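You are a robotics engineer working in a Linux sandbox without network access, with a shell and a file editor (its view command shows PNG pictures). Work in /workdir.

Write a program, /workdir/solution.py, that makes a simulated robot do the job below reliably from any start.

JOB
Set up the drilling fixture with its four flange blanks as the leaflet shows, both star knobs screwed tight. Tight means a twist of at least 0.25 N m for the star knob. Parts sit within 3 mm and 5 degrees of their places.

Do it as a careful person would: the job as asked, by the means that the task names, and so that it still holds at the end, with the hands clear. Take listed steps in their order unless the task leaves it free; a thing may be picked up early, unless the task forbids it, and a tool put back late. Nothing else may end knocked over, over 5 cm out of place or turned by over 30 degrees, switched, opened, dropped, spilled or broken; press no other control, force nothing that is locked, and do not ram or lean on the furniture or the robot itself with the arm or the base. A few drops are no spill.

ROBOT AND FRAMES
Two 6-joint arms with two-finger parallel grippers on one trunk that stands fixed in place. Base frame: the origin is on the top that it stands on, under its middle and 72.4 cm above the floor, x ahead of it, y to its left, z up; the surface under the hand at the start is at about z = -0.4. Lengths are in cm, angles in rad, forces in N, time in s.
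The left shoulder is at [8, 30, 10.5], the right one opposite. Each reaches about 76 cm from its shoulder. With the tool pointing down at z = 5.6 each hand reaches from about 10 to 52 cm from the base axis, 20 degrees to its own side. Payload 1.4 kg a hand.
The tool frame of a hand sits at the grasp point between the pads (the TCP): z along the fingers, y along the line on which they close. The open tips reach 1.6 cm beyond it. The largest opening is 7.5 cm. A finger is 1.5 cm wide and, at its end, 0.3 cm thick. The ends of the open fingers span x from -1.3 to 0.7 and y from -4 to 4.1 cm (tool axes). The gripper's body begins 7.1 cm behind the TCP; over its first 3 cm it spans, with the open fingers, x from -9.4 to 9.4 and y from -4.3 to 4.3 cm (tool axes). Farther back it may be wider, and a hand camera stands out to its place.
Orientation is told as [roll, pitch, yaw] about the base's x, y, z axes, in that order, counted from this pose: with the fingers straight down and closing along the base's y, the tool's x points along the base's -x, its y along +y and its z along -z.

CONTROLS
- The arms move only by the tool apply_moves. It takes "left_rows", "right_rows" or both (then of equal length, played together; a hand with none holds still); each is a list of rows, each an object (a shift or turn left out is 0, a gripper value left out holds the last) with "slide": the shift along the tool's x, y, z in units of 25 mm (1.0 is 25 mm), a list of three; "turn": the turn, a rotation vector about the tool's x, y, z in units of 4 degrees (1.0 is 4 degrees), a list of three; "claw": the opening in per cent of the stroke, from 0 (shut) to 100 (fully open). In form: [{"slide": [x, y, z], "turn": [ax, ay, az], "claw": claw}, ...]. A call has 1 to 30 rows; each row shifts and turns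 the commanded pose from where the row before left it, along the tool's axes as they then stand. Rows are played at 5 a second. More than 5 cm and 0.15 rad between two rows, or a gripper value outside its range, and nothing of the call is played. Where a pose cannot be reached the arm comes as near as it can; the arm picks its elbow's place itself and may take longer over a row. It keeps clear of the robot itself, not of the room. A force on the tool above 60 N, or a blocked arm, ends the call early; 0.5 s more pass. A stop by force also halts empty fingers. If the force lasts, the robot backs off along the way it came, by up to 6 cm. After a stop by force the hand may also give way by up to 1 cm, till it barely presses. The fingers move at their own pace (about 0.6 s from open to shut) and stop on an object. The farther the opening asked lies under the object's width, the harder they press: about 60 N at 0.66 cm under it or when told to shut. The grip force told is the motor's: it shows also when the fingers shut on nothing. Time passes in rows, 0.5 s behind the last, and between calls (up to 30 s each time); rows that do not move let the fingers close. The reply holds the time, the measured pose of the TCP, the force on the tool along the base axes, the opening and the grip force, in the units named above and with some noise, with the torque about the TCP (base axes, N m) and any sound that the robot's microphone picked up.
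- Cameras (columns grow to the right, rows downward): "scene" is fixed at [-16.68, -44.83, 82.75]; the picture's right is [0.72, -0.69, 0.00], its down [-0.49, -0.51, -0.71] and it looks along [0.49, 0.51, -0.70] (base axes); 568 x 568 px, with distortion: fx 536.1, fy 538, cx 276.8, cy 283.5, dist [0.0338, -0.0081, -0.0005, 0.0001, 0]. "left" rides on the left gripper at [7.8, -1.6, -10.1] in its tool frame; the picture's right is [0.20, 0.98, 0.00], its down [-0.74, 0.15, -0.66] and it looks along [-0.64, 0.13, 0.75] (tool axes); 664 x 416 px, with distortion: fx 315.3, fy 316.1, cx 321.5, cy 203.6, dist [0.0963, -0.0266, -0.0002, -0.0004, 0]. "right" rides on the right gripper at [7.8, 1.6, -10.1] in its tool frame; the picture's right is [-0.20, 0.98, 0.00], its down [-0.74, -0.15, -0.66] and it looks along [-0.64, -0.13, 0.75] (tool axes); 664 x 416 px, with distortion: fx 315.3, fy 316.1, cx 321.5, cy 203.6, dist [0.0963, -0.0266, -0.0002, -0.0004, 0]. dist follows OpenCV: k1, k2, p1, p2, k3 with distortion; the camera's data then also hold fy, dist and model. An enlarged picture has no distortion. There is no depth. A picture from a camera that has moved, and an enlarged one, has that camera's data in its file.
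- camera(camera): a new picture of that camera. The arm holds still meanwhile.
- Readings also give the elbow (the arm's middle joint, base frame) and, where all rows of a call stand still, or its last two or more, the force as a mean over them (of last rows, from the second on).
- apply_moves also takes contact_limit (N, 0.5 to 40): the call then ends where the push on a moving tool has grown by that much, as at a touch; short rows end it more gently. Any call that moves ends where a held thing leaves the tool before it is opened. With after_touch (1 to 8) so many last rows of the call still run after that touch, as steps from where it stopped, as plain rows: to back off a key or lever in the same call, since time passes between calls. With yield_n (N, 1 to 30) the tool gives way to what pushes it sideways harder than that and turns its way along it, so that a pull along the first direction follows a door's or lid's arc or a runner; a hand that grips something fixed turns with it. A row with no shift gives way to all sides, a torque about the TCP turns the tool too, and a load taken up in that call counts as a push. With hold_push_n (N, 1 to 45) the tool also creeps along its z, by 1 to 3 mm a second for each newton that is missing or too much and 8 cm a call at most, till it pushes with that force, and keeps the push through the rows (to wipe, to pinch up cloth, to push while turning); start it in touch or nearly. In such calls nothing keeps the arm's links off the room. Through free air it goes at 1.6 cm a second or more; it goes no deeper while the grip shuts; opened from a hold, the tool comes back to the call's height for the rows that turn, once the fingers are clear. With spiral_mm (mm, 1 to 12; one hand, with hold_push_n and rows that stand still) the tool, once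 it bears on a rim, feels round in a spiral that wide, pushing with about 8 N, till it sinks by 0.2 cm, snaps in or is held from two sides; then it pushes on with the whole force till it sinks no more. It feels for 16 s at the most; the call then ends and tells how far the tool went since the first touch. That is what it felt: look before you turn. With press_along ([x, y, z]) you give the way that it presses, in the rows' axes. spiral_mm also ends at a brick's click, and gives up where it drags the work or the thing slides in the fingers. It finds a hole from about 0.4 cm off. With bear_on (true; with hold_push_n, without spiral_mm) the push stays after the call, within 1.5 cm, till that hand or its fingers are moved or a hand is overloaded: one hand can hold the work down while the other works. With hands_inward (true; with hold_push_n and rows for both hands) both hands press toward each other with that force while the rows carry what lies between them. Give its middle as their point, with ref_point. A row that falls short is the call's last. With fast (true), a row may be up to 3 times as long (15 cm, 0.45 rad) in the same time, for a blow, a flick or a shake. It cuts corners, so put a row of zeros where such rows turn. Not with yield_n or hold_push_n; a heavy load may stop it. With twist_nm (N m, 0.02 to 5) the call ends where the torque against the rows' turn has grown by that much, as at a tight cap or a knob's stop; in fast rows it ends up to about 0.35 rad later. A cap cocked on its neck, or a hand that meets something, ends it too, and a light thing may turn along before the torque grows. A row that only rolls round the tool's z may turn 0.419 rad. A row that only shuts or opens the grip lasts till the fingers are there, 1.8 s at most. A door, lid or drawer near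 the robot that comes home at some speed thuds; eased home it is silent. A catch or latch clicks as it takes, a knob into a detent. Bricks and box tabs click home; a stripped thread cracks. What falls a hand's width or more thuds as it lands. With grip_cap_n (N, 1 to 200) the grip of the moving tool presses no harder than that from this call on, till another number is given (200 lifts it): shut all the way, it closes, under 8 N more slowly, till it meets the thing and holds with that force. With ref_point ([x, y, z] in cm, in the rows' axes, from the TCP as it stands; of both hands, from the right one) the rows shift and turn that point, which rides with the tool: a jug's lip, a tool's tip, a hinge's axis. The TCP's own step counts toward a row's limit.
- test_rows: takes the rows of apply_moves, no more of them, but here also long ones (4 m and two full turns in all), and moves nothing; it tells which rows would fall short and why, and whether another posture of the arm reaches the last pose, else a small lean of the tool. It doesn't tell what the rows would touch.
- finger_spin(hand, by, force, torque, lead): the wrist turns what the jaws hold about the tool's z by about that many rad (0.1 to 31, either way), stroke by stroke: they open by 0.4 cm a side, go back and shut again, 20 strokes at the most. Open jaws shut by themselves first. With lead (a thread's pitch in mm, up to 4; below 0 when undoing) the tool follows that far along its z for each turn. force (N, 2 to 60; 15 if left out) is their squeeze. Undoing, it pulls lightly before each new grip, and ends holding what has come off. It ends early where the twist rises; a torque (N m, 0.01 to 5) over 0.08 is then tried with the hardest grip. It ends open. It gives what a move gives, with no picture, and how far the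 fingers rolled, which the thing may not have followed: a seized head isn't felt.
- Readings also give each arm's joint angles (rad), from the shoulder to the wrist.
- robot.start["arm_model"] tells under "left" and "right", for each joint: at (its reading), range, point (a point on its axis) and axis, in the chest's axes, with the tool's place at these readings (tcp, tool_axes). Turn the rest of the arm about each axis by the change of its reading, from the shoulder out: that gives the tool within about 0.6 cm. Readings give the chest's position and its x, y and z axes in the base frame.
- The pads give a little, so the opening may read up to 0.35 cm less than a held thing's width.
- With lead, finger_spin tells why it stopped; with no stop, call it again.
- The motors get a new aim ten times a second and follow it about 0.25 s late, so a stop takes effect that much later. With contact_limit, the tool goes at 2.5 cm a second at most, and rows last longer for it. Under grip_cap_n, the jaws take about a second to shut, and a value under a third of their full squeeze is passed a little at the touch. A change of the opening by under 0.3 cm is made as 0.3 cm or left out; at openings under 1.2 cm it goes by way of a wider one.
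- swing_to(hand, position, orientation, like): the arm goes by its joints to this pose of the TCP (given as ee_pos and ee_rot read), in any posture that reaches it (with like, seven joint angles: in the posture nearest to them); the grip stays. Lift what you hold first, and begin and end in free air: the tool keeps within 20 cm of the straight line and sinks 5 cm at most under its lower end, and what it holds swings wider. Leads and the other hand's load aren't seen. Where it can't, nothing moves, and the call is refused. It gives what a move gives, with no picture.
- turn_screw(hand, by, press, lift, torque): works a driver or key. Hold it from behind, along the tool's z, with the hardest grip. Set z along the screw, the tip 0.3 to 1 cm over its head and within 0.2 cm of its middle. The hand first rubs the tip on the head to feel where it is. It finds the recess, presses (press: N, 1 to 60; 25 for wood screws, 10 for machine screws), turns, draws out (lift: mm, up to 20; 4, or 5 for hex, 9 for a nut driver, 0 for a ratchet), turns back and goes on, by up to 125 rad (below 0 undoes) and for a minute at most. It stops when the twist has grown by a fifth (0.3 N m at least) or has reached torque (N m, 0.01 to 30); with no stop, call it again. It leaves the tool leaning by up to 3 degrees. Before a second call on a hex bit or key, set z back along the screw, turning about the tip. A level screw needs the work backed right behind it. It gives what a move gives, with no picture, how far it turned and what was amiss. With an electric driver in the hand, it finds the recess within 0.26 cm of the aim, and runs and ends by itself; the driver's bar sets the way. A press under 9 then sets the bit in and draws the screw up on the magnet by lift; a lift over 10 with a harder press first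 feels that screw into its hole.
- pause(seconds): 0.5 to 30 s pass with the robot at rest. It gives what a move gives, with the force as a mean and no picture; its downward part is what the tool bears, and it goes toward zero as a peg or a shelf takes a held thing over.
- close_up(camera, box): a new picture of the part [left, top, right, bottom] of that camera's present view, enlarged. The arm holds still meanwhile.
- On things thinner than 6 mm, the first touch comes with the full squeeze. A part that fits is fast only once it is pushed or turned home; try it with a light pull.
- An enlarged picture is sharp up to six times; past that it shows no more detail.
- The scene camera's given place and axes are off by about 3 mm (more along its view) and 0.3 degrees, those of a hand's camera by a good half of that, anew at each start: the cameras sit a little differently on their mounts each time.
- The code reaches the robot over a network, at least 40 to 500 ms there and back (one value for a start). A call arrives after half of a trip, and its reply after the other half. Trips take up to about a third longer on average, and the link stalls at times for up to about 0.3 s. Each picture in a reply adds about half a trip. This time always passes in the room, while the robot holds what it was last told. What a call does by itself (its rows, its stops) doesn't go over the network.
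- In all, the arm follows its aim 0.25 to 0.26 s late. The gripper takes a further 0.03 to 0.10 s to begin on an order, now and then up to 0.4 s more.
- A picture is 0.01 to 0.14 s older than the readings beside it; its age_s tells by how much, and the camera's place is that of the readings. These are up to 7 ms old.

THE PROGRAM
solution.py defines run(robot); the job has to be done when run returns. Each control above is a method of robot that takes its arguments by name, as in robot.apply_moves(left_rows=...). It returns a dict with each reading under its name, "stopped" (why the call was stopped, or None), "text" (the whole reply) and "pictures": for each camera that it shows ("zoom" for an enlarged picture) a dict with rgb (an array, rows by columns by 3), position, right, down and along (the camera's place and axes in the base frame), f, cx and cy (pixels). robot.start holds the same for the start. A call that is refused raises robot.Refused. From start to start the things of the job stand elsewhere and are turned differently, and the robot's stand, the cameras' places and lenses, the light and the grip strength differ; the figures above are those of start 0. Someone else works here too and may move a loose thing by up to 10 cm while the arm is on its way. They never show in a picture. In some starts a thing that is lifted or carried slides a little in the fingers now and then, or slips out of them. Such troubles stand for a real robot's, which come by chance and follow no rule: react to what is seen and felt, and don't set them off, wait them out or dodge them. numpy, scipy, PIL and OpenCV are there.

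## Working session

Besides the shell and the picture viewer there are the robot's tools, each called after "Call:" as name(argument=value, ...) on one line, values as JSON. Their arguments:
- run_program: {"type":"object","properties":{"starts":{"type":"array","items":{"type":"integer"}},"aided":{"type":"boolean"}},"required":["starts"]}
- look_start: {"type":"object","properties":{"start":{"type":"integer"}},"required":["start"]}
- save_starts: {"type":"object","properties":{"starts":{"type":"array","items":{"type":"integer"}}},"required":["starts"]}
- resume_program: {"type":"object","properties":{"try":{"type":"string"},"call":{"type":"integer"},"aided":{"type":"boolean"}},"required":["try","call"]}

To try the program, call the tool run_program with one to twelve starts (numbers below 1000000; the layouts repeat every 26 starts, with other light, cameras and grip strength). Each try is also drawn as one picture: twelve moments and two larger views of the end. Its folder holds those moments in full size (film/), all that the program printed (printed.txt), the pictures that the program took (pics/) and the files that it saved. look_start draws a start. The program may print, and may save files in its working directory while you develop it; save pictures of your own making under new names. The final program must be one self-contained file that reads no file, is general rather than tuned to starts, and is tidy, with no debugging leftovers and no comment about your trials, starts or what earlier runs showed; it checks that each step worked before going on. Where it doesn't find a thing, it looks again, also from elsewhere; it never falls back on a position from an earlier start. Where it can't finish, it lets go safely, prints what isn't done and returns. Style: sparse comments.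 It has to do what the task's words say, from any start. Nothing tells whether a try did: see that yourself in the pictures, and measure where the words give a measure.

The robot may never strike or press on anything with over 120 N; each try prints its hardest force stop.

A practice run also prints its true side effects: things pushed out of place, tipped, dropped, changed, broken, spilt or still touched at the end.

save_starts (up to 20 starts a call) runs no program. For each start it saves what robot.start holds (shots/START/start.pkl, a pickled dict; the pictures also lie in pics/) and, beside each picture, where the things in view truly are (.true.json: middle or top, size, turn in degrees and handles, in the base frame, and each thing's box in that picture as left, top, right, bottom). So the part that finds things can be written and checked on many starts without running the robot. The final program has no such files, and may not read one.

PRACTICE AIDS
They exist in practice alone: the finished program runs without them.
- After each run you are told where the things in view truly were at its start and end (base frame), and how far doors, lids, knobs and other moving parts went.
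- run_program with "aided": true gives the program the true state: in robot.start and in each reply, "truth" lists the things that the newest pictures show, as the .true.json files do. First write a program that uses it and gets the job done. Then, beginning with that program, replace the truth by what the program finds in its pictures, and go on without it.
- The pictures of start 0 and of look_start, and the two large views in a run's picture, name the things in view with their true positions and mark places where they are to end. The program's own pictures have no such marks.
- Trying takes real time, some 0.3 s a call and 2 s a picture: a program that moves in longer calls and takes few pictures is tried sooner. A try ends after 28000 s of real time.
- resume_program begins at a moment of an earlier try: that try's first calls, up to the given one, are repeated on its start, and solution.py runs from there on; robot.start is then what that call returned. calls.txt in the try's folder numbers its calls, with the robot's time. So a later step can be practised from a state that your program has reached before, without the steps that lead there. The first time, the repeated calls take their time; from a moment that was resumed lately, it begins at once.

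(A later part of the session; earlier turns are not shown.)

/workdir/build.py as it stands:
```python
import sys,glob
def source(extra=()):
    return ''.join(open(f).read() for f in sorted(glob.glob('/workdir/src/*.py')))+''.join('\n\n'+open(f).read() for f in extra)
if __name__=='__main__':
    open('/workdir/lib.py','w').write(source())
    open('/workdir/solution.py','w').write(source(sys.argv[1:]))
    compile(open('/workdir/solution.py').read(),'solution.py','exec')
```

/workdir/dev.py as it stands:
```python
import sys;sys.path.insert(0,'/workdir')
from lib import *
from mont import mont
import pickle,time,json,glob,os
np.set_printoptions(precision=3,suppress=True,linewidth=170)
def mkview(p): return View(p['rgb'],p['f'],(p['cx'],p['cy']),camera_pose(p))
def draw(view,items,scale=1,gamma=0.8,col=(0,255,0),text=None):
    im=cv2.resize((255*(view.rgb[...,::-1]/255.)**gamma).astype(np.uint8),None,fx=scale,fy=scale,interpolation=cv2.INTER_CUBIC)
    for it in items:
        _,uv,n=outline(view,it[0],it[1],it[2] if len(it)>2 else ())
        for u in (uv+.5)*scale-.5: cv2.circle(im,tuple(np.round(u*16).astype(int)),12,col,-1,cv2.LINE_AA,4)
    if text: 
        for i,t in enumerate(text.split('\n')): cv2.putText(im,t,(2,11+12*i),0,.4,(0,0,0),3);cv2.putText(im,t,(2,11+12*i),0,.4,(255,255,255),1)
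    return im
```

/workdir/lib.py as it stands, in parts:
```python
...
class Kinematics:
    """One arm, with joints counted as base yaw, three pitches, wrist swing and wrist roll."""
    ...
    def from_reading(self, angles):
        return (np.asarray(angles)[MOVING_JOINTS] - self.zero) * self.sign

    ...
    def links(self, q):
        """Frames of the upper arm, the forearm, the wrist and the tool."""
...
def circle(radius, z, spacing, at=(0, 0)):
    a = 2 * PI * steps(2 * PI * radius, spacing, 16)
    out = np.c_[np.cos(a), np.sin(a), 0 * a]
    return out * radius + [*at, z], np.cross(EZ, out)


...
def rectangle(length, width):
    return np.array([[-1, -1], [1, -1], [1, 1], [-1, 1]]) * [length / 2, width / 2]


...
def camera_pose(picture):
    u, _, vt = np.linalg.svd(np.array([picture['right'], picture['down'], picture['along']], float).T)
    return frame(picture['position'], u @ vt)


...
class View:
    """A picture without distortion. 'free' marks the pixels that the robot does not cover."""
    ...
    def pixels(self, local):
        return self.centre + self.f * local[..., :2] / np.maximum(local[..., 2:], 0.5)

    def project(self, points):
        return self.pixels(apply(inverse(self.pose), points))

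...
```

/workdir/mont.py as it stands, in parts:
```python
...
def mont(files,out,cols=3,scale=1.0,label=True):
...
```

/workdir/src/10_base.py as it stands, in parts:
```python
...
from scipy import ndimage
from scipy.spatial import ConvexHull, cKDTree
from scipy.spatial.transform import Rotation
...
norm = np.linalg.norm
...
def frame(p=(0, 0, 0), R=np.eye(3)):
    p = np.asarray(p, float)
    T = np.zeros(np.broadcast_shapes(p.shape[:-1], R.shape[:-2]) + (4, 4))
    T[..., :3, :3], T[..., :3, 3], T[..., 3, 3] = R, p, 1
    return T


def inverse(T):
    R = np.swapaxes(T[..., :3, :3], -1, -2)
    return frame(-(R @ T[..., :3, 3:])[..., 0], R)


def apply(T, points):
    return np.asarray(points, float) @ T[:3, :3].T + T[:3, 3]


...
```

```bash
cd /workdir && cat exp/e2.py exp/e3.py t_cal.py t_cal2.py; ls runs; cat tab.py mont.py
```

```text
import pickle, time, os
def run(robot):
    t00=time.time()
    s=int(os.getcwd().split('start')[-1])
    st=robot.start; S=st['pictures']['scene']
    C=frame(S['position'],np.array([S['right'],S['down'],S['along']]).T)
    def pr(X):
        x=apply(inverse(C),X);return S['cx']+S['f']*x[0]/x[2],S['cy']+S['f']*x[1]/x[2],x[2]
    u,v={0:(271,316),1:(248,267),5:(296,307),15:(275,329)}[s%26]
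    ray=C[:3,:3]@[(u-S['cx'])/S['f'],(v-S['cy'])/S['f'],1];plate=C[:3,3]+ray*(1.6-C[2,3])/ray[2]
    K={h:Kinematics(st['arm_model'][h],st['chest position']) for h in('left','right')}
    log=[]
    def swing(h,q):
        T=K[h].tool(q)
        r=robot.swing_to(hand=h,position=T[:3,3].tolist(),orientation=Rotation.from_matrix(T[:3,:3]@TOOL_DOWN).as_euler('xyz').tolist(),like=K[h].to_reading(q))
        return r
    park={h:np.array([sg*1.2,0.2,1.2,1.3,0,0]) for h,sg in(('left',1),('right',-1))}
    for h in K: swing(h,park[h])
    def zoom(X,half,tag,**k):
        u,v,z=pr(X);w=half*S['f']/z
        try: r=robot.close_up(camera='scene',box=[u-w,v-w,u+w,v+w])
        except robot.Refused as e: print(e);return
        log.append(dict(tag=tag,pic=r['pictures']['zoom'],**k))
    seen={}
    for t in st['truth']:
        key=(t['name'],t['tilt']);seen[key]=seen.get(key,0)+1
        if seen[key]<=2: zoom(t['centre'],8 if 'clamp' in t['name'] else 4,'part',truth=t)
    zoom(plate,17,'plate')
    rng=np.random.default_rng(s)
    for h in K:
        k=K[h];p=st['pictures'][h]
        mount=inverse(k.tool(k.from_reading(st[h+'_joint angles'])))@frame(p['position'],np.array([p['right'],p['down'],p['along']]).T)
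        n=0
        while n<26:
            q=rng.uniform([-1.4,-.6,.4,0,-.7,-2],[1.4,1.2,2.4,1.5,.7,2])
            T=k.tool(q);c=T@mount;x=apply(inverse(c),plate)
            pts=apply(T,[[0,0,2],[10,0,-10],[-10,0,-8],[-4,0,-24]])
            if pts[:,2].min()<14 or pts[:,0].max()>plate[0]+11 or pts[:,0].min()<12 or T[2,2]>-.7 or x[2]<18 or x[2]>48 or abs(x[0]/x[2])>.5 or not -.42<x[1]/x[2]<-.2 or np.hypot(*(pts[:,:2]-k.base[:2]).T).min()<14: continue
            try: r=swing(h,q)
            except robot.Refused as e: print('R',str(e)[:80]);continue
            n+=1
            pic=robot.close_up(camera=h,box=[0,0,664,416])
            log.append(dict(tag='cal',h=h,cmd=q,r=r,pic=pic['pictures']['zoom'],plate=plate,truth=pic.get('truth')))
        if h=='left' and s==15:
            for roll,claw in((0,100),(1,100),(2,0),(3,0)):
                P=np.array([30,12,17.]);d=unit((P-C[:3,3])*[1,1,0]);yaw=np.arctan2(d[1],d[0])-PI/2*(1,2,2,1)[roll]
                q,m=k.solve(frame(P,about(2,yaw)@TOOL_DOWN))
                try:
                    swing(h,q);r=robot.apply_moves(left_rows=[{'claw':claw}]*3)
                    zoom(P+[0,0,10],19,'hand',r=r)
                    log.append(dict(tag='own',pic=robot.close_up(camera=h,box=[0,0,664,416])['pictures']['zoom'],r=r))
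                except robot.Refused as e: print(e,m)
        swing(h,park[h])
    pickle.dump((st,log),open('log.pkl','wb'))
    print('real',time.time()-t00, t00)
import pickle, time, os
def run(robot):
    s=int(os.getcwd().split('start')[-1])
    st=robot.start; S=st['pictures']['scene'];C=camera_pose(S)
    K={h:Kinematics(st['arm_model'][h],st['chest position']) for h in('left','right')}
    log=[];cmd={};Q={}
    def read(r):
        for h in K: Q[h]=K[h].solve(frame(r[h+'_ee_pos'],Rotation.from_euler('xyz',r[h+'_ee_rot']).as_matrix()@TOOL_DOWN))[0]
        return r
    def swing(h,q):
        T=K[h].tool(q);cmd[h]=q
        robot.swing_to(hand=h,position=T[:3,3].tolist(),orientation=Rotation.from_matrix(T[:3,:3]@TOOL_DOWN).as_euler('xyz').tolist(),like=K[h].to_reading(q))
        return read(robot.pause(seconds=.5))
    def play(paths,tag):
        kw={};e=dict(tag=tag,q0=dict(Q),c0=dict(cmd))
        for h,qs in paths.items():
            rows=[]
            for q in qs:
                d=difference(K[h].tool(cmd[h]),K[h].tool(q));cmd[h]=q
                rows.append({'slide':(d[:3]/2.5).tolist(),'turn':(d[3:]/DEG/4).tolist()})
            kw[h+'_rows']=rows
        r=read(robot.apply_moves(**kw));r.pop('truth',0);log.append(dict(e,q1=dict(Q),c1=dict(cmd),r=r))
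    def zoom(X,half,tag,**k):
        x=apply(inverse(C),X);u,v,w=S['cx']+S['f']*x[0]/x[2],S['cy']+S['f']*x[1]/x[2],half*S['f']/x[2]
        log.append(dict(tag=tag,pic=robot.close_up(camera='scene',box=[u-w,v-w,u+w,v+w])['pictures']['zoom'],**k))
    if s==15:
        h='right';k=K[h]
        for roll,claw in((0,100),(1,100),(2,0),(3,0)):
            P=np.array([22,-60,12.]);d=unit((P+[0,0,4]-C[:3,3]));yaw=np.arctan2(d[1],d[0])-PI/2*(1,2,0,1)[roll]
            q,m=k.solve(frame(P,turn_onto(unit(d*[1,1,0]),d)@about(2,yaw)@TOOL_DOWN))
            try:
                swing(h,q);r=robot.apply_moves(right_rows=[{'claw':claw}]*3)
                zoom(P+[0,0,5],12,'hand',r=r)
                log.append(dict(tag='own',pic=robot.close_up(camera=h,box=[0,0,664,416])['pictures']['zoom'],r=r))
            except robot.Refused as e: print(e,m)
    rng=np.random.default_rng(s)
    D=np.array([.006,.014,.012,.012,.016,.005])
    for x in (30,42,52):
        q0={h:K[h].solve(frame([x,np.sign(K[h].base[1])*42,12],about(1,-.25)@TOOL_DOWN))[0] for h in K}
        for h in K: swing(h,q0[h])
        for i in range(5):
            tg={h:q0[h]+rng.uniform(-.06,.06,6) for h in K}
            play({h:[Q[h]+(tg[h]-Q[h])*a+D*np.sign(tg[h]-Q[h]) for a in(.33,.67,1,1)] for h in K},'big')
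            for j in range(5):
                tg={h:Q[h]+rng.uniform(-.012,.012,6) for h in K}
                play({h:[Q[h]+(tg[h]-Q[h])*a+D*np.sign(tg[h]-Q[h]) for a in(1,1)] for h in K},'small')
            play({h:[cmd[h]]*2 for h in K},'still')
    pickle.dump((st,log),open('log.pkl','wb'))
from dev import *
def finger_hulls(op):
    out=[]
    for s in(-1,1):
        P=np.array([[.6,0,1.7],[-.9,0,1.7],[.6,.4,1.7],[.9,0,-5],[-8,0,-5],[.9,2.6,-3.8],[-7,2.6,-3.8],[.9,2.6,-7],[-8,0,-7],[-8,2.6,-7],[.9,0,-7]])
        P[:,1]=s*(P[:,1]+op/2);out.append(P)
    out.append(np.array([[x,y,z] for x in(1,-9) for y in(-6,6) for z in(-5.6,-8)]))
    return out
def mask(v,mount,op):
    for P in finger_hulls(op):
        uv=v.pixels(apply(inverse(mount),P));h=cv2.convexHull(uv.astype(np.int32))
        cv2.fillConvexPoly(v.free,h,0);cv2.polylines(v.free,[h],True,0,7)
def plate_items(v,cam,T):
    studs=[(STUD,T@frame([*s,0])) for s in STUDS]
    return [(v,cam,PLATE,T,studs)]+[(v,cam,s,p,()) for s,p in studs]
def coarse(v,T):
    pts=[];ns=[]
    big=View(np.zeros((1400,1400,3),np.uint8),v.f,(700,700),v.pose)
    for _,_,s,p,o in plate_items(big,v.pose,T):
        a,uv,n=outline(big,s,p,o);pts.append(apply(inverse(v.pose)@p,a));ns.append(n)
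    pts=np.vstack(pts);d=doubled(np.vstack(ns))
    g=np.array(list(itertools.product(np.arange(-9,9.1,.9),np.arange(-9,9.1,.9),np.arange(-9,9.1,1.5))))*DEG
    Rs=Rotation.from_rotvec(g).as_matrix()
    sc=(sample(v.edge_field(3),v.pixels(pts@Rs))*d).sum(2).mean(1)
    return Rs[sc.argmax()],sc.max()
if __name__=='__main__':
  res={}
  for s in (0,15,1,5):
    st,log=pickle.load(open(f'runs/006_start{s}/log.pkl','rb'))
    e=[e for e in log if e['tag']=='plate'][0];c=[e for e in log if e['tag']=='cal'][0]['plate'].copy()
    z0=min(t['foot_top_z'][0] for t in st['truth'] if t['tilt']==0);c[2]=z0+2
    v=mkview(e['pic']);w=v.facing(c,17,5);best=(-1,)
    for yaw in np.arange(-PI,0,2*DEG):
        T=frame(c,about(2,yaw));_,uv,nn=outline(w,PLATE,T);g=np.stack(np.meshgrid(*[np.arange(-20,21,1.5)]*2),-1).reshape(-1,2)
        sc=(sample(w.edge_field(1.5),uv+g[:,None])*doubled(nn)).sum(2).mean(1);i=sc.argmax()
        if sc[i]>best[0]: best=sc[i],frame(w.on_level(w.centre+g[i],c[2]),T[:3,:3])
    T=best[1];f=fit_edges(lambda x:plate_items(v,v.pose,nudged(T,x)),[1,1,1,.02,.02,.05],8);T=nudged(T,f.x)
    print(s,'plate',T[:3,3],c[2],rotvec(T[:3,:3])/DEG,f.score,np.sqrt(np.diag(f.spread)))
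    ims=[draw(v,[i[2:] for i in plate_items(v,v.pose,T)],0.73)]
    T=frame([*T[:2,3],c[2]],about(2,rotvec(T[:3,:3])[2]))
    out=[]
    for e in log:
        if e['tag']!='cal':continue
        h=e['h'];k=Kinematics(st['arm_model'][h],st['chest position']);r=e['r']
        E=frame(r[h+'_ee_pos'],Rotation.from_euler('xyz',r[h+'_ee_rot']).as_matrix()@TOOL_DOWN)
        v=mkview(e['pic']);C0=v.pose.copy();mount=inverse(E)@C0;mask(v,mount,7.5)
        R,sc=coarse(v,T);C=v.pose@frame(R=R)
        f=fit_edges(lambda x:plate_items(v,nudged(C,x),T),[1,1,1,.04,.04,.04],8);v.pose=nudged(C,f.x)
        out.append(dict(h=h,q=k.from_reading(r[h+'_joint angles']),E=E,C0=C0,C=v.pose,cov=f.spread,score=f.score,n=f.count,cmd=e['cmd'],F=np.r_[r[h+'_contact_force'],r[h+'_torque']]))
        if len(out)%10==1:
            ims.append(draw(v,[i[2:] for i in plate_items(v,v.pose,T)],1,text=f'{sc:.2f} {f.score:.2f}'))
            d=difference(E,v.pose@inverse(mount));print(h,f'{f.score:.2f}',d[:3],d[3:]/DEG,np.sqrt(np.diag(f.spread)))
    print(np.sort([o['score'] for o in out])[:12])
    res[s]=dict(T=T,out=out,st={k:v for k,v in st.items() if k!='pictures'})
    if s==0: mont(ims[:6],'/tmp/a.png',3,.9)
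  pickle.dump(res,open('cal.pkl','wb'))
from dev import *
from scipy.optimize import least_squares
res=pickle.load(open('cal.pkl','rb'))
def torques(k,q):
    upper,fore,wrist,tool=k.links(q);P,A=k.axes(q)
    m=[(1,1.3,apply(upper,[0,0,13])),(2,1.0,apply(fore,[0,0,13])),(3,.45,apply(wrist,[2,0,-5])),(4,.35,apply(tool,[-4.41,0,-13])),(5,.7,apply(tool,[-3.9,0,-7]))]
    t=np.zeros(6)
    for last,mass,c in m:
        t[:last+1]+=(np.cross(c-P,-9.81*mass*EZ)*A).sum(1)[:last+1]/100
    return t
def run(s,h,terms,verbose=False):
    R=res[s];k=Kinematics(R['st']['arm_model'][h],R['st']['chest position']);O=[o for o in R['out'] if o['h']==h]
    M=[inverse(o['E'])@o['C0'] for o in O];mount=nudged(M[0],np.mean([difference(M[0],m) for m in M],0))
    Q=np.array([k.solve(o['C0']@inverse(mount))[0] for o in O])
    tq=np.array([torques(k,q) for q in Q]);dr=np.sign(np.diff(np.vstack([[np.sign(k.base[1])*1.2,0.2,1.2,1.3,0,0],Q]),axis=0))
    F={'off':np.ones_like(Q),'tq':tq,'sg':np.tanh(tq/.03),'dir':dr,'lin':Q-Q.mean(0),'sin':np.sin(Q),'cos':np.cos(Q)}
    def f(x,raw=False):
        dq=sum(F[t]*x[12+6*i:18+6*i] for i,t in enumerate(terms))
        C=k.tool(Q+dq)@nudged(mount,x[:6]);W=nudged(R['T'],x[6:12])@inverse(R['T'])
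        d=np.array([difference(W@o['C'],c) for o,c in zip(O,C)])
        if raw: return d,np.array([difference(W@o['C']@inverse(mount),c@inverse(mount)) for o,c in zip(O,C)]),np.array([k.solve(W@o['C']@inverse(nudged(mount,x[:6])))[0] for o in O])-Q-dq
        return np.r_[np.concatenate([l@e for l,e in zip(L,d)]),x[:12]/[.2,.2,.2,.004,.004,.004,1,1,1,1e-4,1e-4,.01],x[12:]/.05]
    L=[np.linalg.inv(np.linalg.cholesky(o['cov']+np.diag([.03**2]*3+[.001**2]*3))) for o in O]
    r=least_squares(f,np.zeros(12+6*len(terms)),max_nfev=4)
    d,dt,dq=f(r.x,True)
    print(s,h[0],terms,'chi',round(2*r.cost/len(O)/6,2),'tcp',dt[:,:3].std(0).round(2),'deg',(dt[:,3:].std(0)/DEG).round(2),'q',(dq.std(0)/DEG).round(2))
    if verbose:
        print('    mount',r.x[:3].round(2),(r.x[3:6]/DEG).round(2),'plate',r.x[6:9].round(2),(r.x[11]/DEG).round(2),*[f'\n    {t} {(r.x[12+6*i:18+6*i]/DEG).round(2)}' for i,t in enumerate(terms)])
    return Q,dq,tq,dr,O
if __name__=='__main__':
  for s,h in((0,'left'),(5,'right')):
    for terms in(['off'],['off','tq'],['off','tq','sg'],['off','tq','dir'],['off','tq','lin'],['off','tq','sin','cos']): run(s,h,terms)
  for s in res:
    for h in('left','right'): run(s,h,['off','tq','sg','dir'],s in(0,5))
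001_start0
005_start0
006_start0
006_start1
006_start15
006_start5
007_start0
007_start15
008_start15
009_start15
import json,pickle,sys
for s in sys.argv[1:]:
    T={}
    for c in ('scene','left','right'):
        for t in json.load(open(f'shots/{s}/pics/000_{c}.true.json'))['things']:
            T[(t['name'],tuple(t.get('centre',[0])))]=t
    print(s,int(s)%26,' | '.join(f"{t['name'].split()[-1][:5]} {t['centre'][0]:.0f},{t['centre'][1]:.0f}"+(f" T{t['tilt']} z{t['centre'][2]}" if t['tilt']>2 else '') for k,t in sorted(T.items()) if t['tilt']>2 or 'puck' in t['name'] or 'clamp' in t['name']), 'z0',min(t['foot_top_z'][0] for t in T.values() if t['tilt']==0))
import sys,cv2,numpy as np
def mont(files,out,cols=3,scale=1.0,label=True):
    ims=[cv2.imread(f) if isinstance(f,str) else f for f in files]
    ims=[cv2.resize(i,None,fx=scale,fy=scale,interpolation=cv2.INTER_AREA if scale<1 else cv2.INTER_CUBIC) for i in ims]
    h=max(i.shape[0] for i in ims);w=max(i.shape[1] for i in ims)
    rows=(len(ims)+cols-1)//cols
    M=np.zeros((rows*h,cols*w,3),np.uint8)
    for k,i in enumerate(ims):
        r,c=divmod(k,cols);M[r*h:r*h+i.shape[0],c*w:c*w+i.shape[1]]=i
        if label and isinstance(files[k],str):
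            t='/'.join(files[k].split('/')[-3:]).replace('/pics','').replace('.png','')
            cv2.putText(M,t,(c*w+3,r*h+12),0,0.42,(0,255,0),1)
    cv2.imwrite(out,M)
if __name__=='__main__':
    mont(sys.argv[4:],sys.argv[1],int(sys.argv[2]),float(sys.argv[3]))
```

View /workdir/start0/pics/000_scene.png

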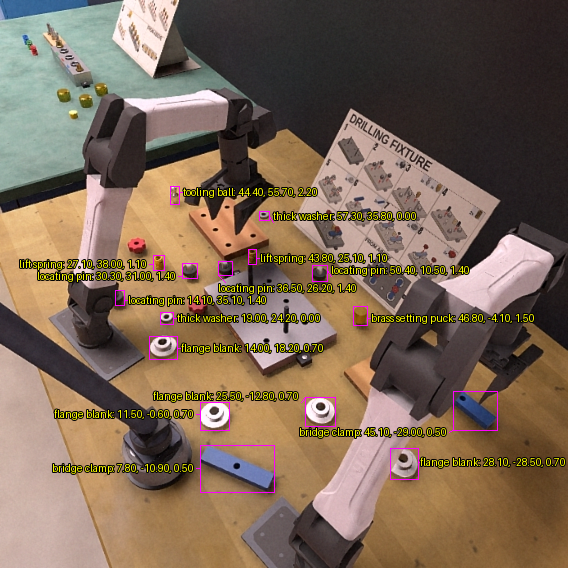

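```bash
cd /workdir && python mont.py /tmp/a.png 4 0.8 $(for s in 2 4 7 9 13 14 17 19 21 22 24 25; do echo shots/$s/pics/000_scene.png; done); python - <<'E'
import pickle,numpy as np
np.set_printoptions(precision=1,suppress=True,linewidth=170)
for s in range(26):
    st=pickle.load(open(f'/workdir/shots/{s}/start.pkl','rb'));S=st['pictures']['scene']
    print(s,np.array(S['position']),round(S['f']),S['rgb'].shape[:2],np.array(st['left_ee_pos']),np.array(st['right_ee_pos']))
print(S.keys())
E
```

```text
0 [-16.7 -44.8  82.8] 536 (568, 568) [39.8 29.3 11.2] [ 39.8 -29.3  12.1]
1 [-10.1  30.5  96. ] 626 (568, 568) [39.6 29.2 11.3] [ 39.9 -29.3  12.1]
2 [-12.8 -33.9  98.8] 557 (568, 568) [39.8 29.3 10.5] [ 39.8 -29.4  12.1]
3 [-44.6  72.   94.7] 774 (568, 568) [39.8 29.3 11.2] [ 39.9 -29.4  12.1]
4 [  0.3 -39.3  94.6] 612 (568, 568) [39.8 29.2 11.2] [ 39.8 -29.4  12.1]
5 [-16.5  45.3  80.2] 506 (568, 568) [39.8 29.2 10.5] [ 39.9 -29.4  12.1]
6 [-33.5  26.9  80.6] 658 (568, 568) [39.6 29.3 11.3] [ 39.8 -29.3  12.1]
7 [-19.7  39.8  93.7] 629 (568, 568) [39.7 29.2 11.2] [ 39.9 -29.3  12.1]
8 [-37.2 -49.9 114.3] 750 (568, 568) [18.8 63.1 10.6] [ 39.7 -29.4  12.1]
9 [-12.2 -47.6  87.9] 529 (568, 568) [39.7 29.4 11.2] [ 39.7 -29.3  12.1]
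10 [-13.6  63.1 123.6] 774 (568, 568) [39.8 29.3 11.3] [ 39.7 -29.3  12.1]
11 [-27.6  50.6  75.1] 606 (568, 568) [39.8 29.3 11.3] [ 39.8 -29.4  12.2]
12 [-45.3  62.1 112. ] 774 (568, 568) [39.7 29.3 11.3] [ 39.9 -29.2  12.1]
13 [ 49.3  92.4 120.2] 774 (568, 568) [39.8 29.3 11.5] [ 30.7 -29.4  12.4]
14 [  2.7 -49.8 116.2] 551 (568, 568) [39.8 29.3 11.2] [ 39.8 -29.3  12.1]
15 [-29.5 -87.1  38.9] 482 (568, 568) [39.8 29.3 11.2] [ 39.7 -29.4  12.1]
16 [ -7.5 -45.1  88.1] 547 (568, 568) [18.8 63.  10.6] [ 39.8 -29.4  12.1]
17 [-5.6 26.8 98.3] 774 (568, 568) [39.8 29.3 11.3] [ 39.8 -29.4  12.1]
18 [-18.6  46.7  68. ] 588 (568, 568) [39.7 29.4 11.2] [ 39.7 -29.4  12.1]
19 [55.8 63.6 95.4] 562 (568, 568) [39.9 29.2 11.5] [ 39.7 -29.4  12.3]
20 [-31.4  46.4  79. ] 538 (568, 568) [39.7 29.3 11.2] [ 39.8 -29.4  12. ]
21 [ 39.3 105.3  75. ] 531 (568, 568) [18.7 63.1 10.6] [ 39.8 -29.4  12.1]
22 [ -34.1 -118.1   96.1] 687 (568, 568) [39.8 29.3 11.3] [ 39.8 -29.3  12.1]
23 [ 0.1 32.3 94.5] 626 (568, 568) [39.7 29.3 11.3] [ 39.9 -29.3  12.1]
24 [ 70.9 120.2  83.9] 774 (568, 568) [39.9 29.4 11.8] [ 31.  -29.4  29.1]
25 [-21.   49.3 130.2] 774 (568, 568) [39.8 29.3 11.3] [ 39.9 -29.3  12.1]
dict_keys(['position', 'right', 'down', 'along', 'f', 'cx', 'cy', 'fy', 'dist', 'model', 'age_s', 'rgb'])
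```

View /tmp/a.png

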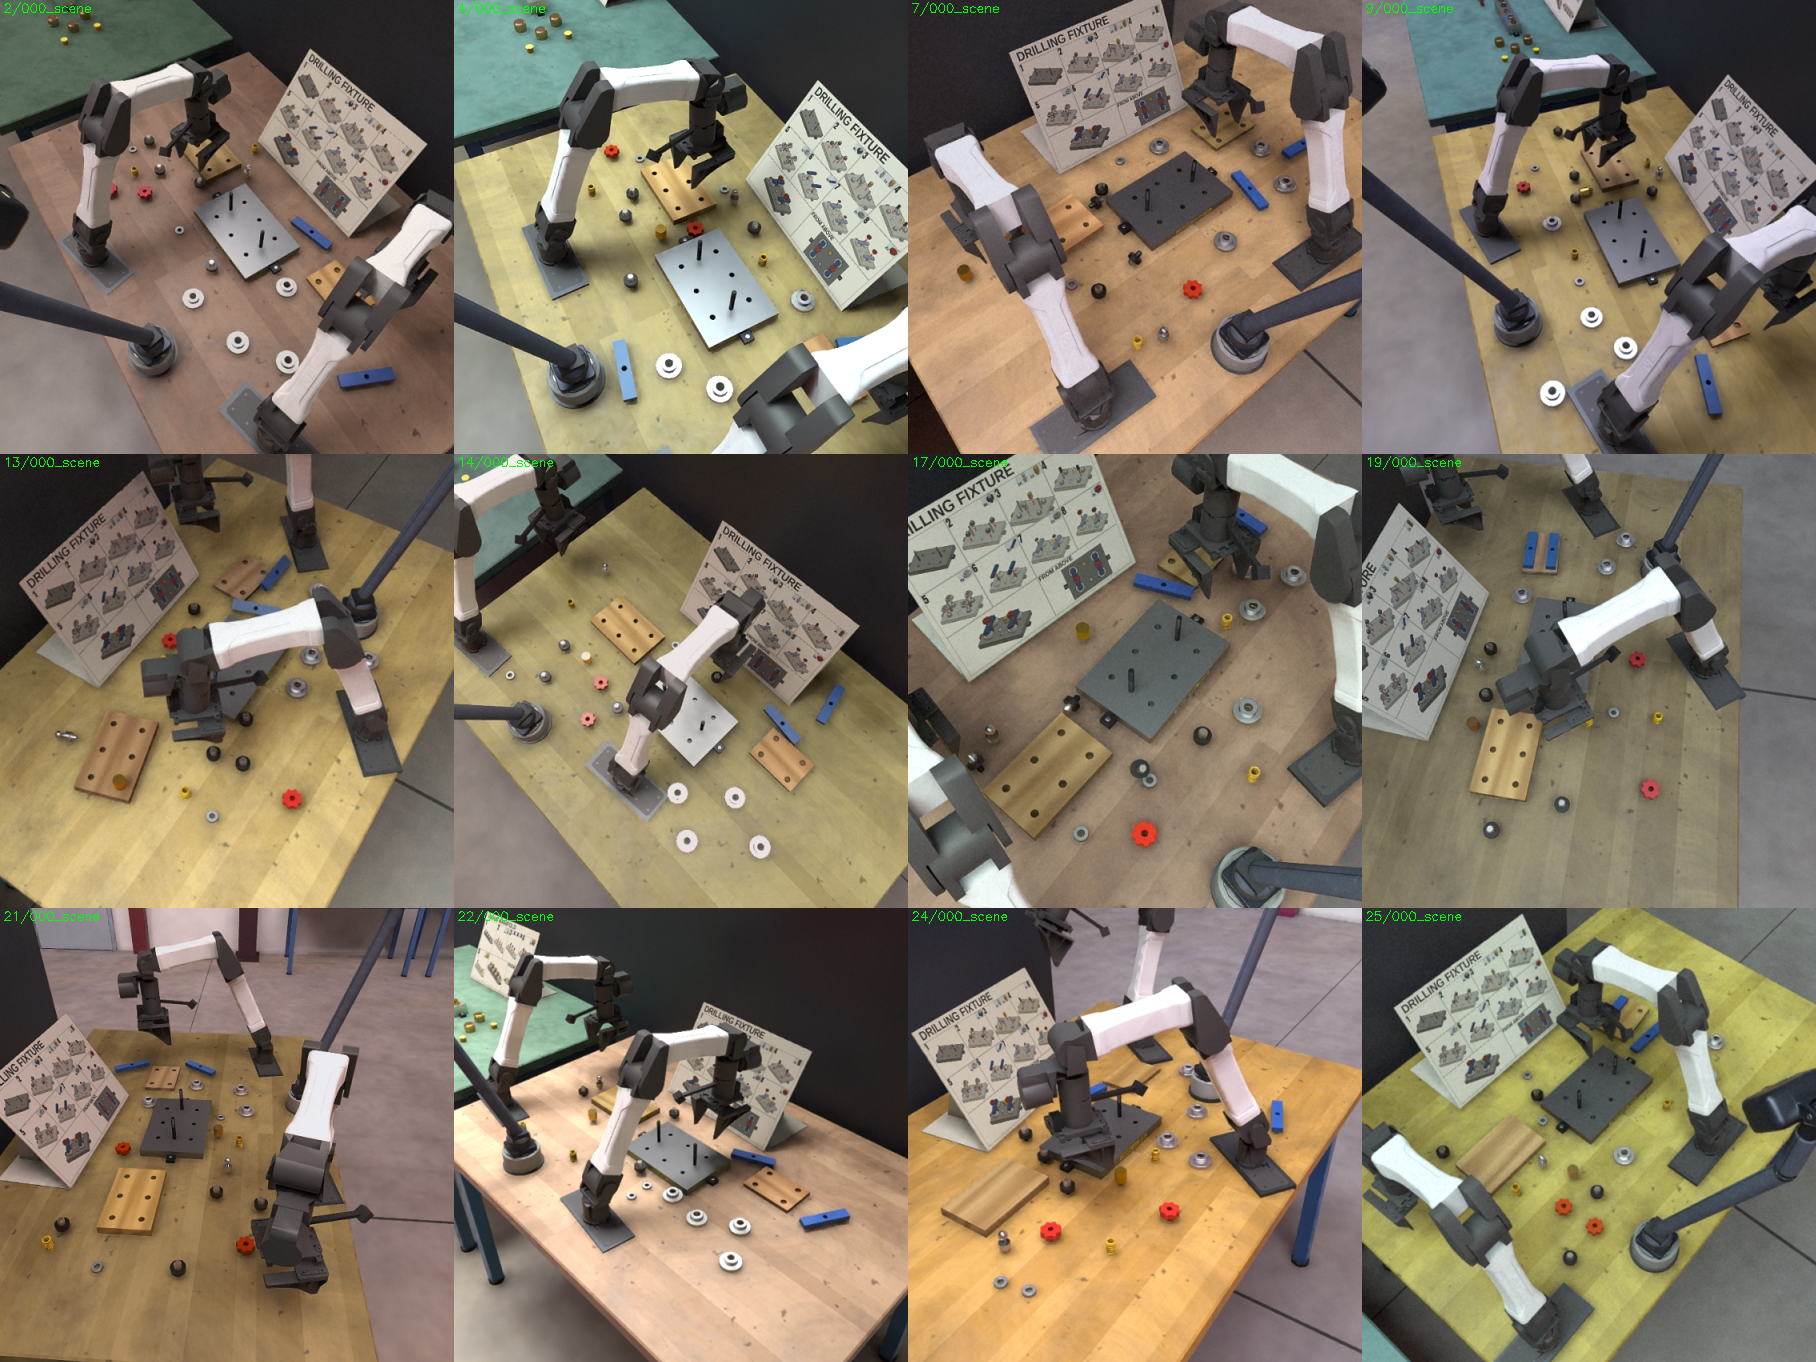

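```bash
cd /workdir && cat > src/45_room.py <<'E'


# ---------------------------------------------------------------- clearance

def beads(a, b, radius, count):
    return np.c_[np.linspace(a, b, count), np.full(count, radius)]


FINGER_SECTIONS = [(1.6, -0.78, 0.3), (0.8, -1.35, 0.45), (0, -1.9, 0.6), (-1.6, -3, 1.05), (-3, -4.6, 1.6),
                   (-4.1, -5.9, 2.0), (-5.1, -9.5, 2.2)]
FINGER = np.vstack([beads((0.45, y, z), (rear, y, z), 0, int(2.2 - rear / 1.4))
                    for z, rear, thickness in FINGER_SECTIONS for y in (0, thickness)])
PALM = np.vstack([beads((x, -3.1, -7.4), (x, 3.1, -7.4), 1.45, 4) for x in (-0.7, -4.5, -8.4)] +
                 [beads((-4.41, 0, -11), (-4.41, 0, -17), 3.2, 3), beads((0, 0, -10.5), (5, 0, -10.5), 1.6, 3),
                  beads((7.9, -1.6, -10.6), (7.9, 1.6, -10.6), 1.85, 2)])
LINKS = [np.vstack([beads((0, 0, 0), (0, 0, 22), 4.2, 6), [0, 0, 26.4, 5.2]]),
         np.vstack([[-4, 0, 4, 4.6], beads((-4.5, 0, 8), (0, 0, 25.2), 3.8, 6)]),
         np.array([[0, 0, -3, 3.6], [4.5, 0, -3, 3.2], [6.5, 0, -7.4, 3.9]])]


def hand_beads(opening):
    finger = FINGER + [0, opening / 2, 0, 0]
    return np.vstack([finger, finger * [1, -1, 1, 1], PALM])


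def placed(T, spheres):
    """Spheres (x, y, z, radius) carried along by any array of poses."""
    centres = spheres[:, :3] @ np.swapaxes(T[..., :3, :3], -1, -2) + T[..., None, :3, 3]
    return np.concatenate([centres, np.broadcast_to(spheres[:, 3:], centres.shape[:-1] + (1,))], -1)


class Block:
    """A box with three half sides, or a cylinder with a radius and a half height."""

    def __init__(self, pose, half):
        self.pose, self.half, self.reach = pose, np.array(half, float), norm(half)

    def moved(self, T):
        return Block(T @ self.pose, self.half)

    def distance(self, points):
        p = (points - self.pose[:3, 3]) @ self.pose[:3, :3]
        if len(self.half) == 2:
            p = np.stack([np.hypot(p[..., 0], p[..., 1]), p[..., 2]], -1)
        beyond = abs(p) - self.half
        return norm(np.maximum(beyond, 0), axis=-1) + np.minimum(beyond.max(-1), 0)


def column(radius, low, high, at=(0, 0)):
    return Block(frame([*at, (low + high) / 2]), (radius, (high - low) / 2))


def slab(length, width, low, high, at=(0, 0)):
    return Block(frame([*at, (low + high) / 2]), (length / 2, width / 2, (high - low) / 2))


def clearance(spheres, blocks, enough=4.0):
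    """For each set of spheres, its least distance from the blocks."""
    flat = spheres.reshape(-1, 4)
    gaps = np.full(len(flat), enough)
    for block in blocks:
        offset = flat[:, :3] - block.pose[:3, 3]
        near = np.einsum('ij,ij->i', offset, offset) < (block.reach + enough + flat[:, 3]) ** 2
        gaps[near] = np.minimum(gaps[near], block.distance(flat[near, :3]) - flat[near, 3])
    return gaps.reshape(spheres.shape[:-1]).min(-1)


def gap_between(spheres, others):
    apart = cdist(spheres.reshape(-1, 4)[:, :3], others[:, :3]) - others[:, 3]
    return (apart.min(1).reshape(spheres.shape[:-1]) - spheres[..., 3]).min(-1)


POLE = np.vstack([[0, 0, 3, 6], beads((0, 0, 8), (-15.6, 0, 55), 3.4, 17), beads((-15.6, 0, 57), (-11, 0, 66), 6.5, 3)])
STAND = [column(5.6, -1, 9), slab(8, 20.6, -1, 1.4, (5.2, 30)), slab(8, 20.6, -1, 1.4, (5.2, -30)),
         column(4.6, 0, 12, (6, 30)), column(4.6, 0, 12, (6, -30))]
E
sed -i 's/^from scipy.spatial import ConvexHull, cKDTree/from scipy.spatial import ConvexHull\nfrom scipy.spatial.distance import cdist/' src/10_base.py
python build.py exp/e3.py && cat > t_b.py <<'E'
from dev import *
ims=[]
for s in (17,24,4,21):
    st=pickle.load(open(f'shots/{s}/start.pkl','rb'));S=st['pictures']['scene']
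    K=np.array([[S['f'],0,S['cx']],[0,S['fy'],S['cy']],[0,0,1]]);K2=K.copy();K2[1,1]=K[0,0]
    v=View(cv2.undistort(S['rgb'],K,np.array(S['dist']),None,K2),S['f'],(S['cx'],S['cy']),camera_pose(S))
    im=draw(v,[],1.6,.6)
    sp=[POLE]
    for h in('left','right'):
        k=Kinematics(st['arm_model'][h],st['chest position']);L=k.links(k.from_reading(st[h+'_joint angles']))
        sp+=[placed(T,b) for T,b in zip(L,LINKS+[hand_beads(7.5)])]
    sp=np.vstack(sp);loc=apply(inverse(v.pose),sp[:,:3])
    for u,r in zip(v.pixels(loc),sp[:,3]*v.f/loc[:,2]): cv2.circle(im,tuple((u*1.6).astype(int)),int(r*1.6),(0,255,0),1)
    for b in STAND:
        if len(b.half)==3:
            for z in(-1,1): cv2.polylines(im,[(1.6*v.project(apply(b.pose,np.c_[rectangle(2,2),[z]*4]*b.half))).astype(np.int32)],True,(0,0,255))
    ims.append(im)
print(k.low,k.high,len(hand_beads(5)))
mont(ims,'/tmp/a.png',2,1)
E
python t_b.py
```

```text
[-2.583 -1.536  0.035 -1.536 -1.536 -2.059] [3.019 2.059 3.054 1.536 1.536 2.059] 144
```

View /tmp/a.png

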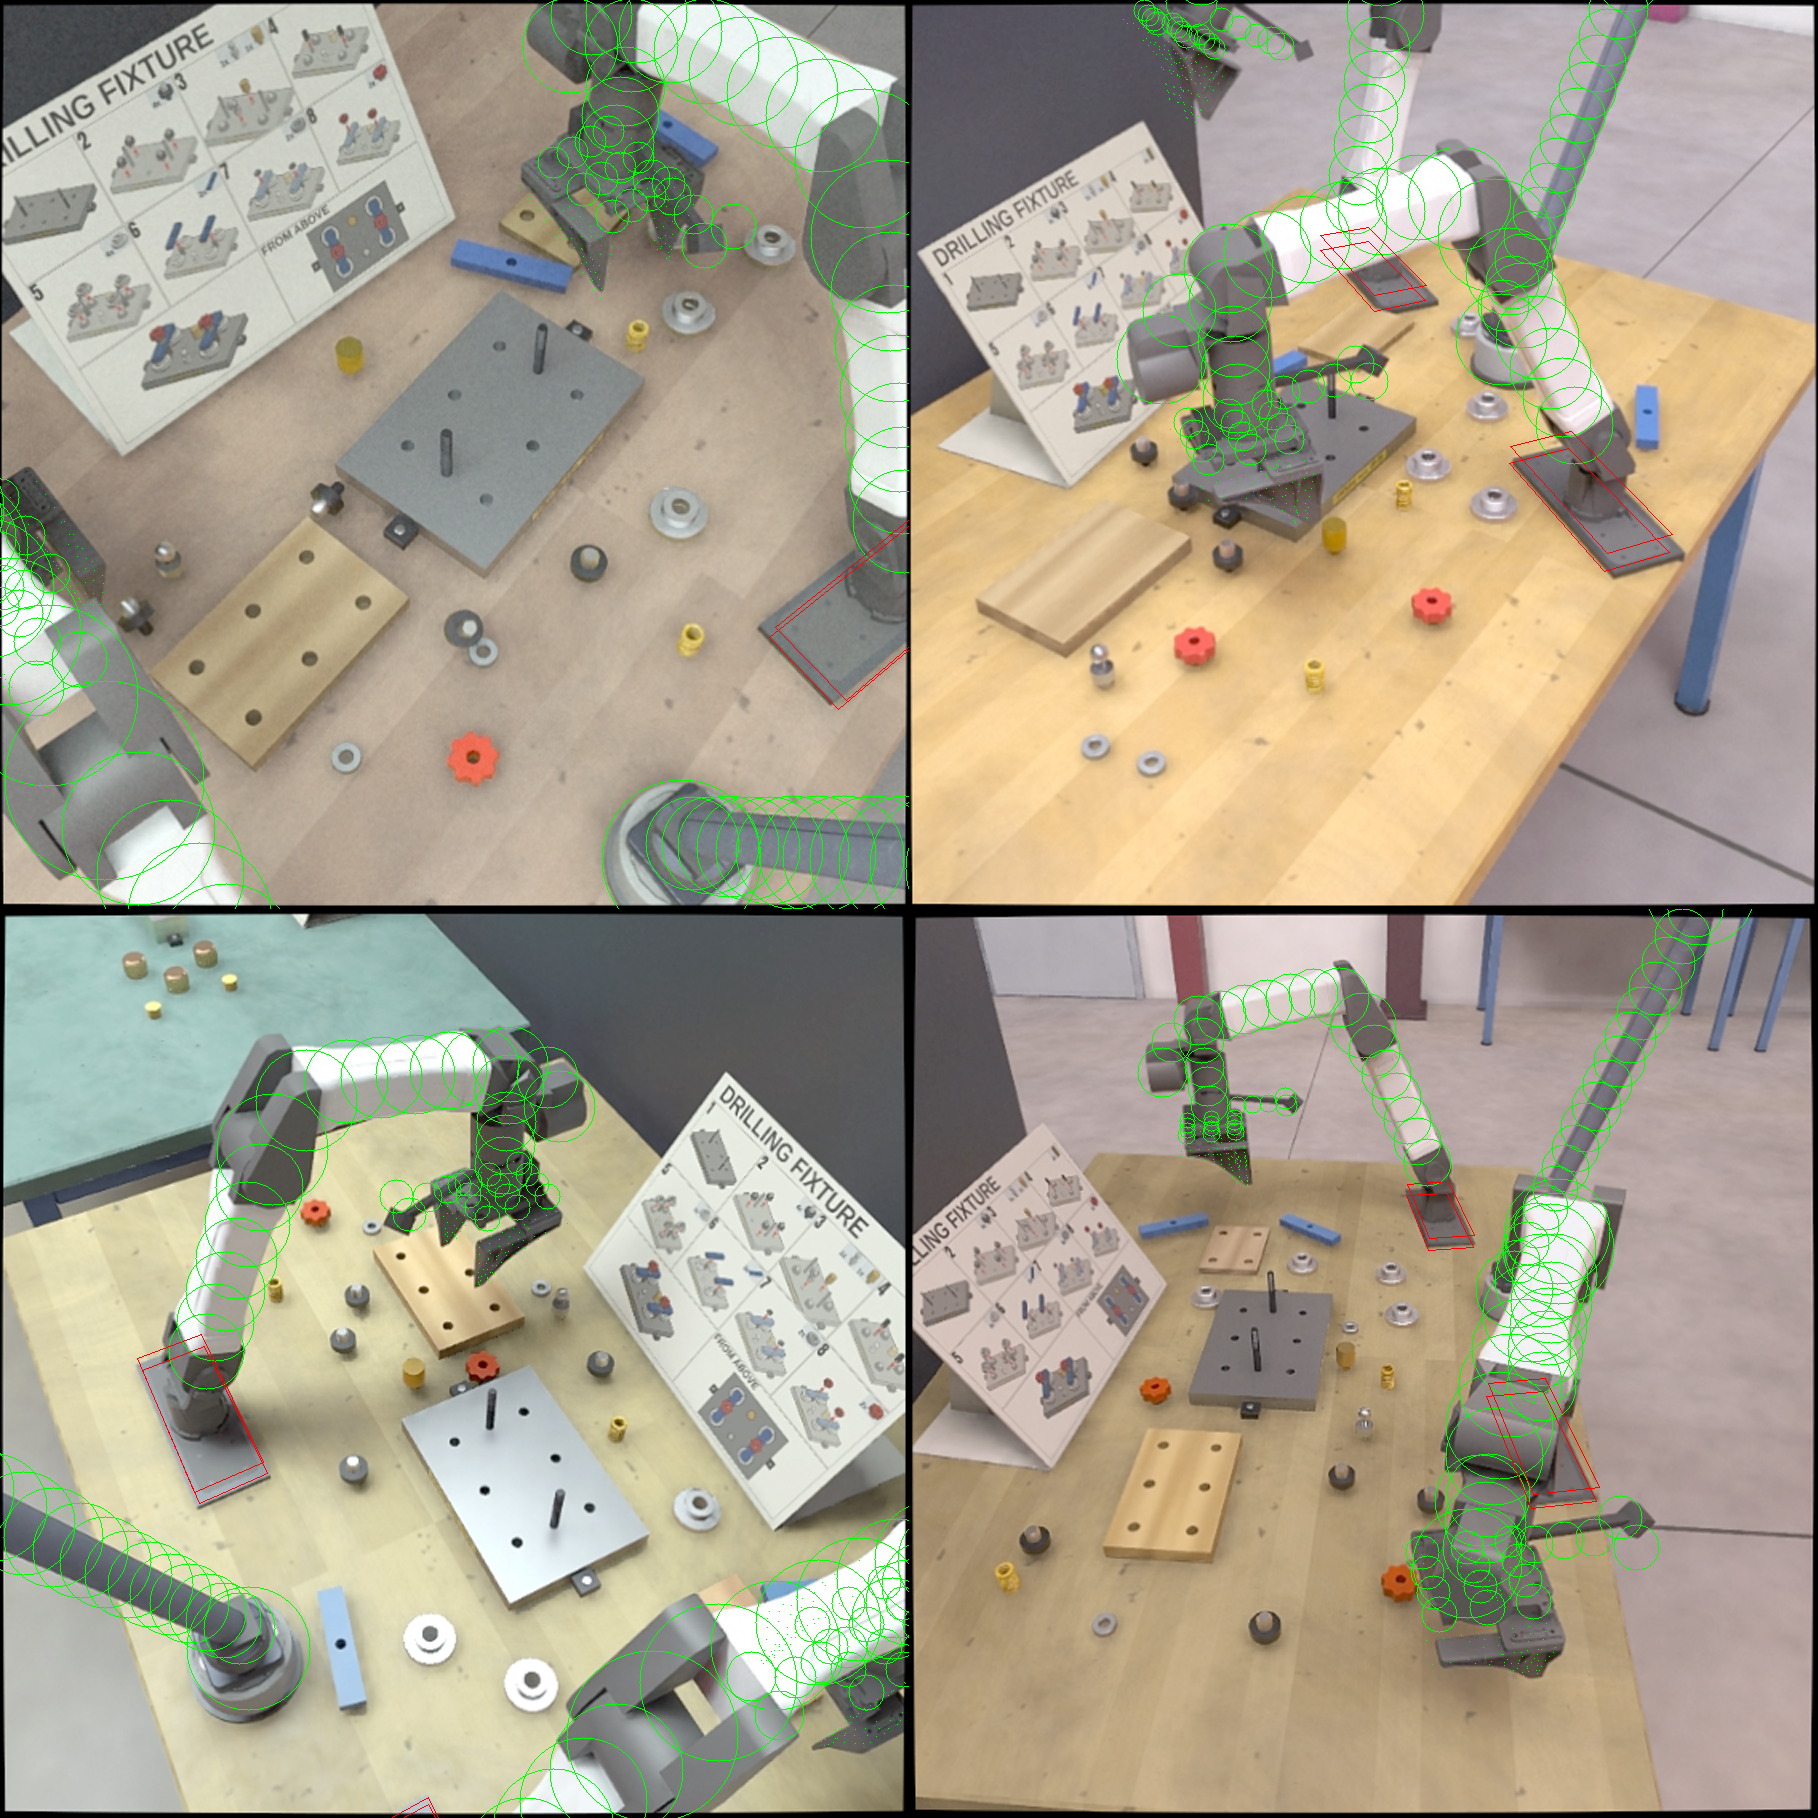

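```bash
cd /workdir && python - <<'E'
import cv2
from mont import mont
im=cv2.imread('/tmp/a.png')
mont([im[1450:1700,1390:1680],im[300:550,1130:1420],im[1080:1330,360:650],im[980:1230,1090:1380]],'/tmp/b.png',2,2)
E
```

```text
(no output)
```

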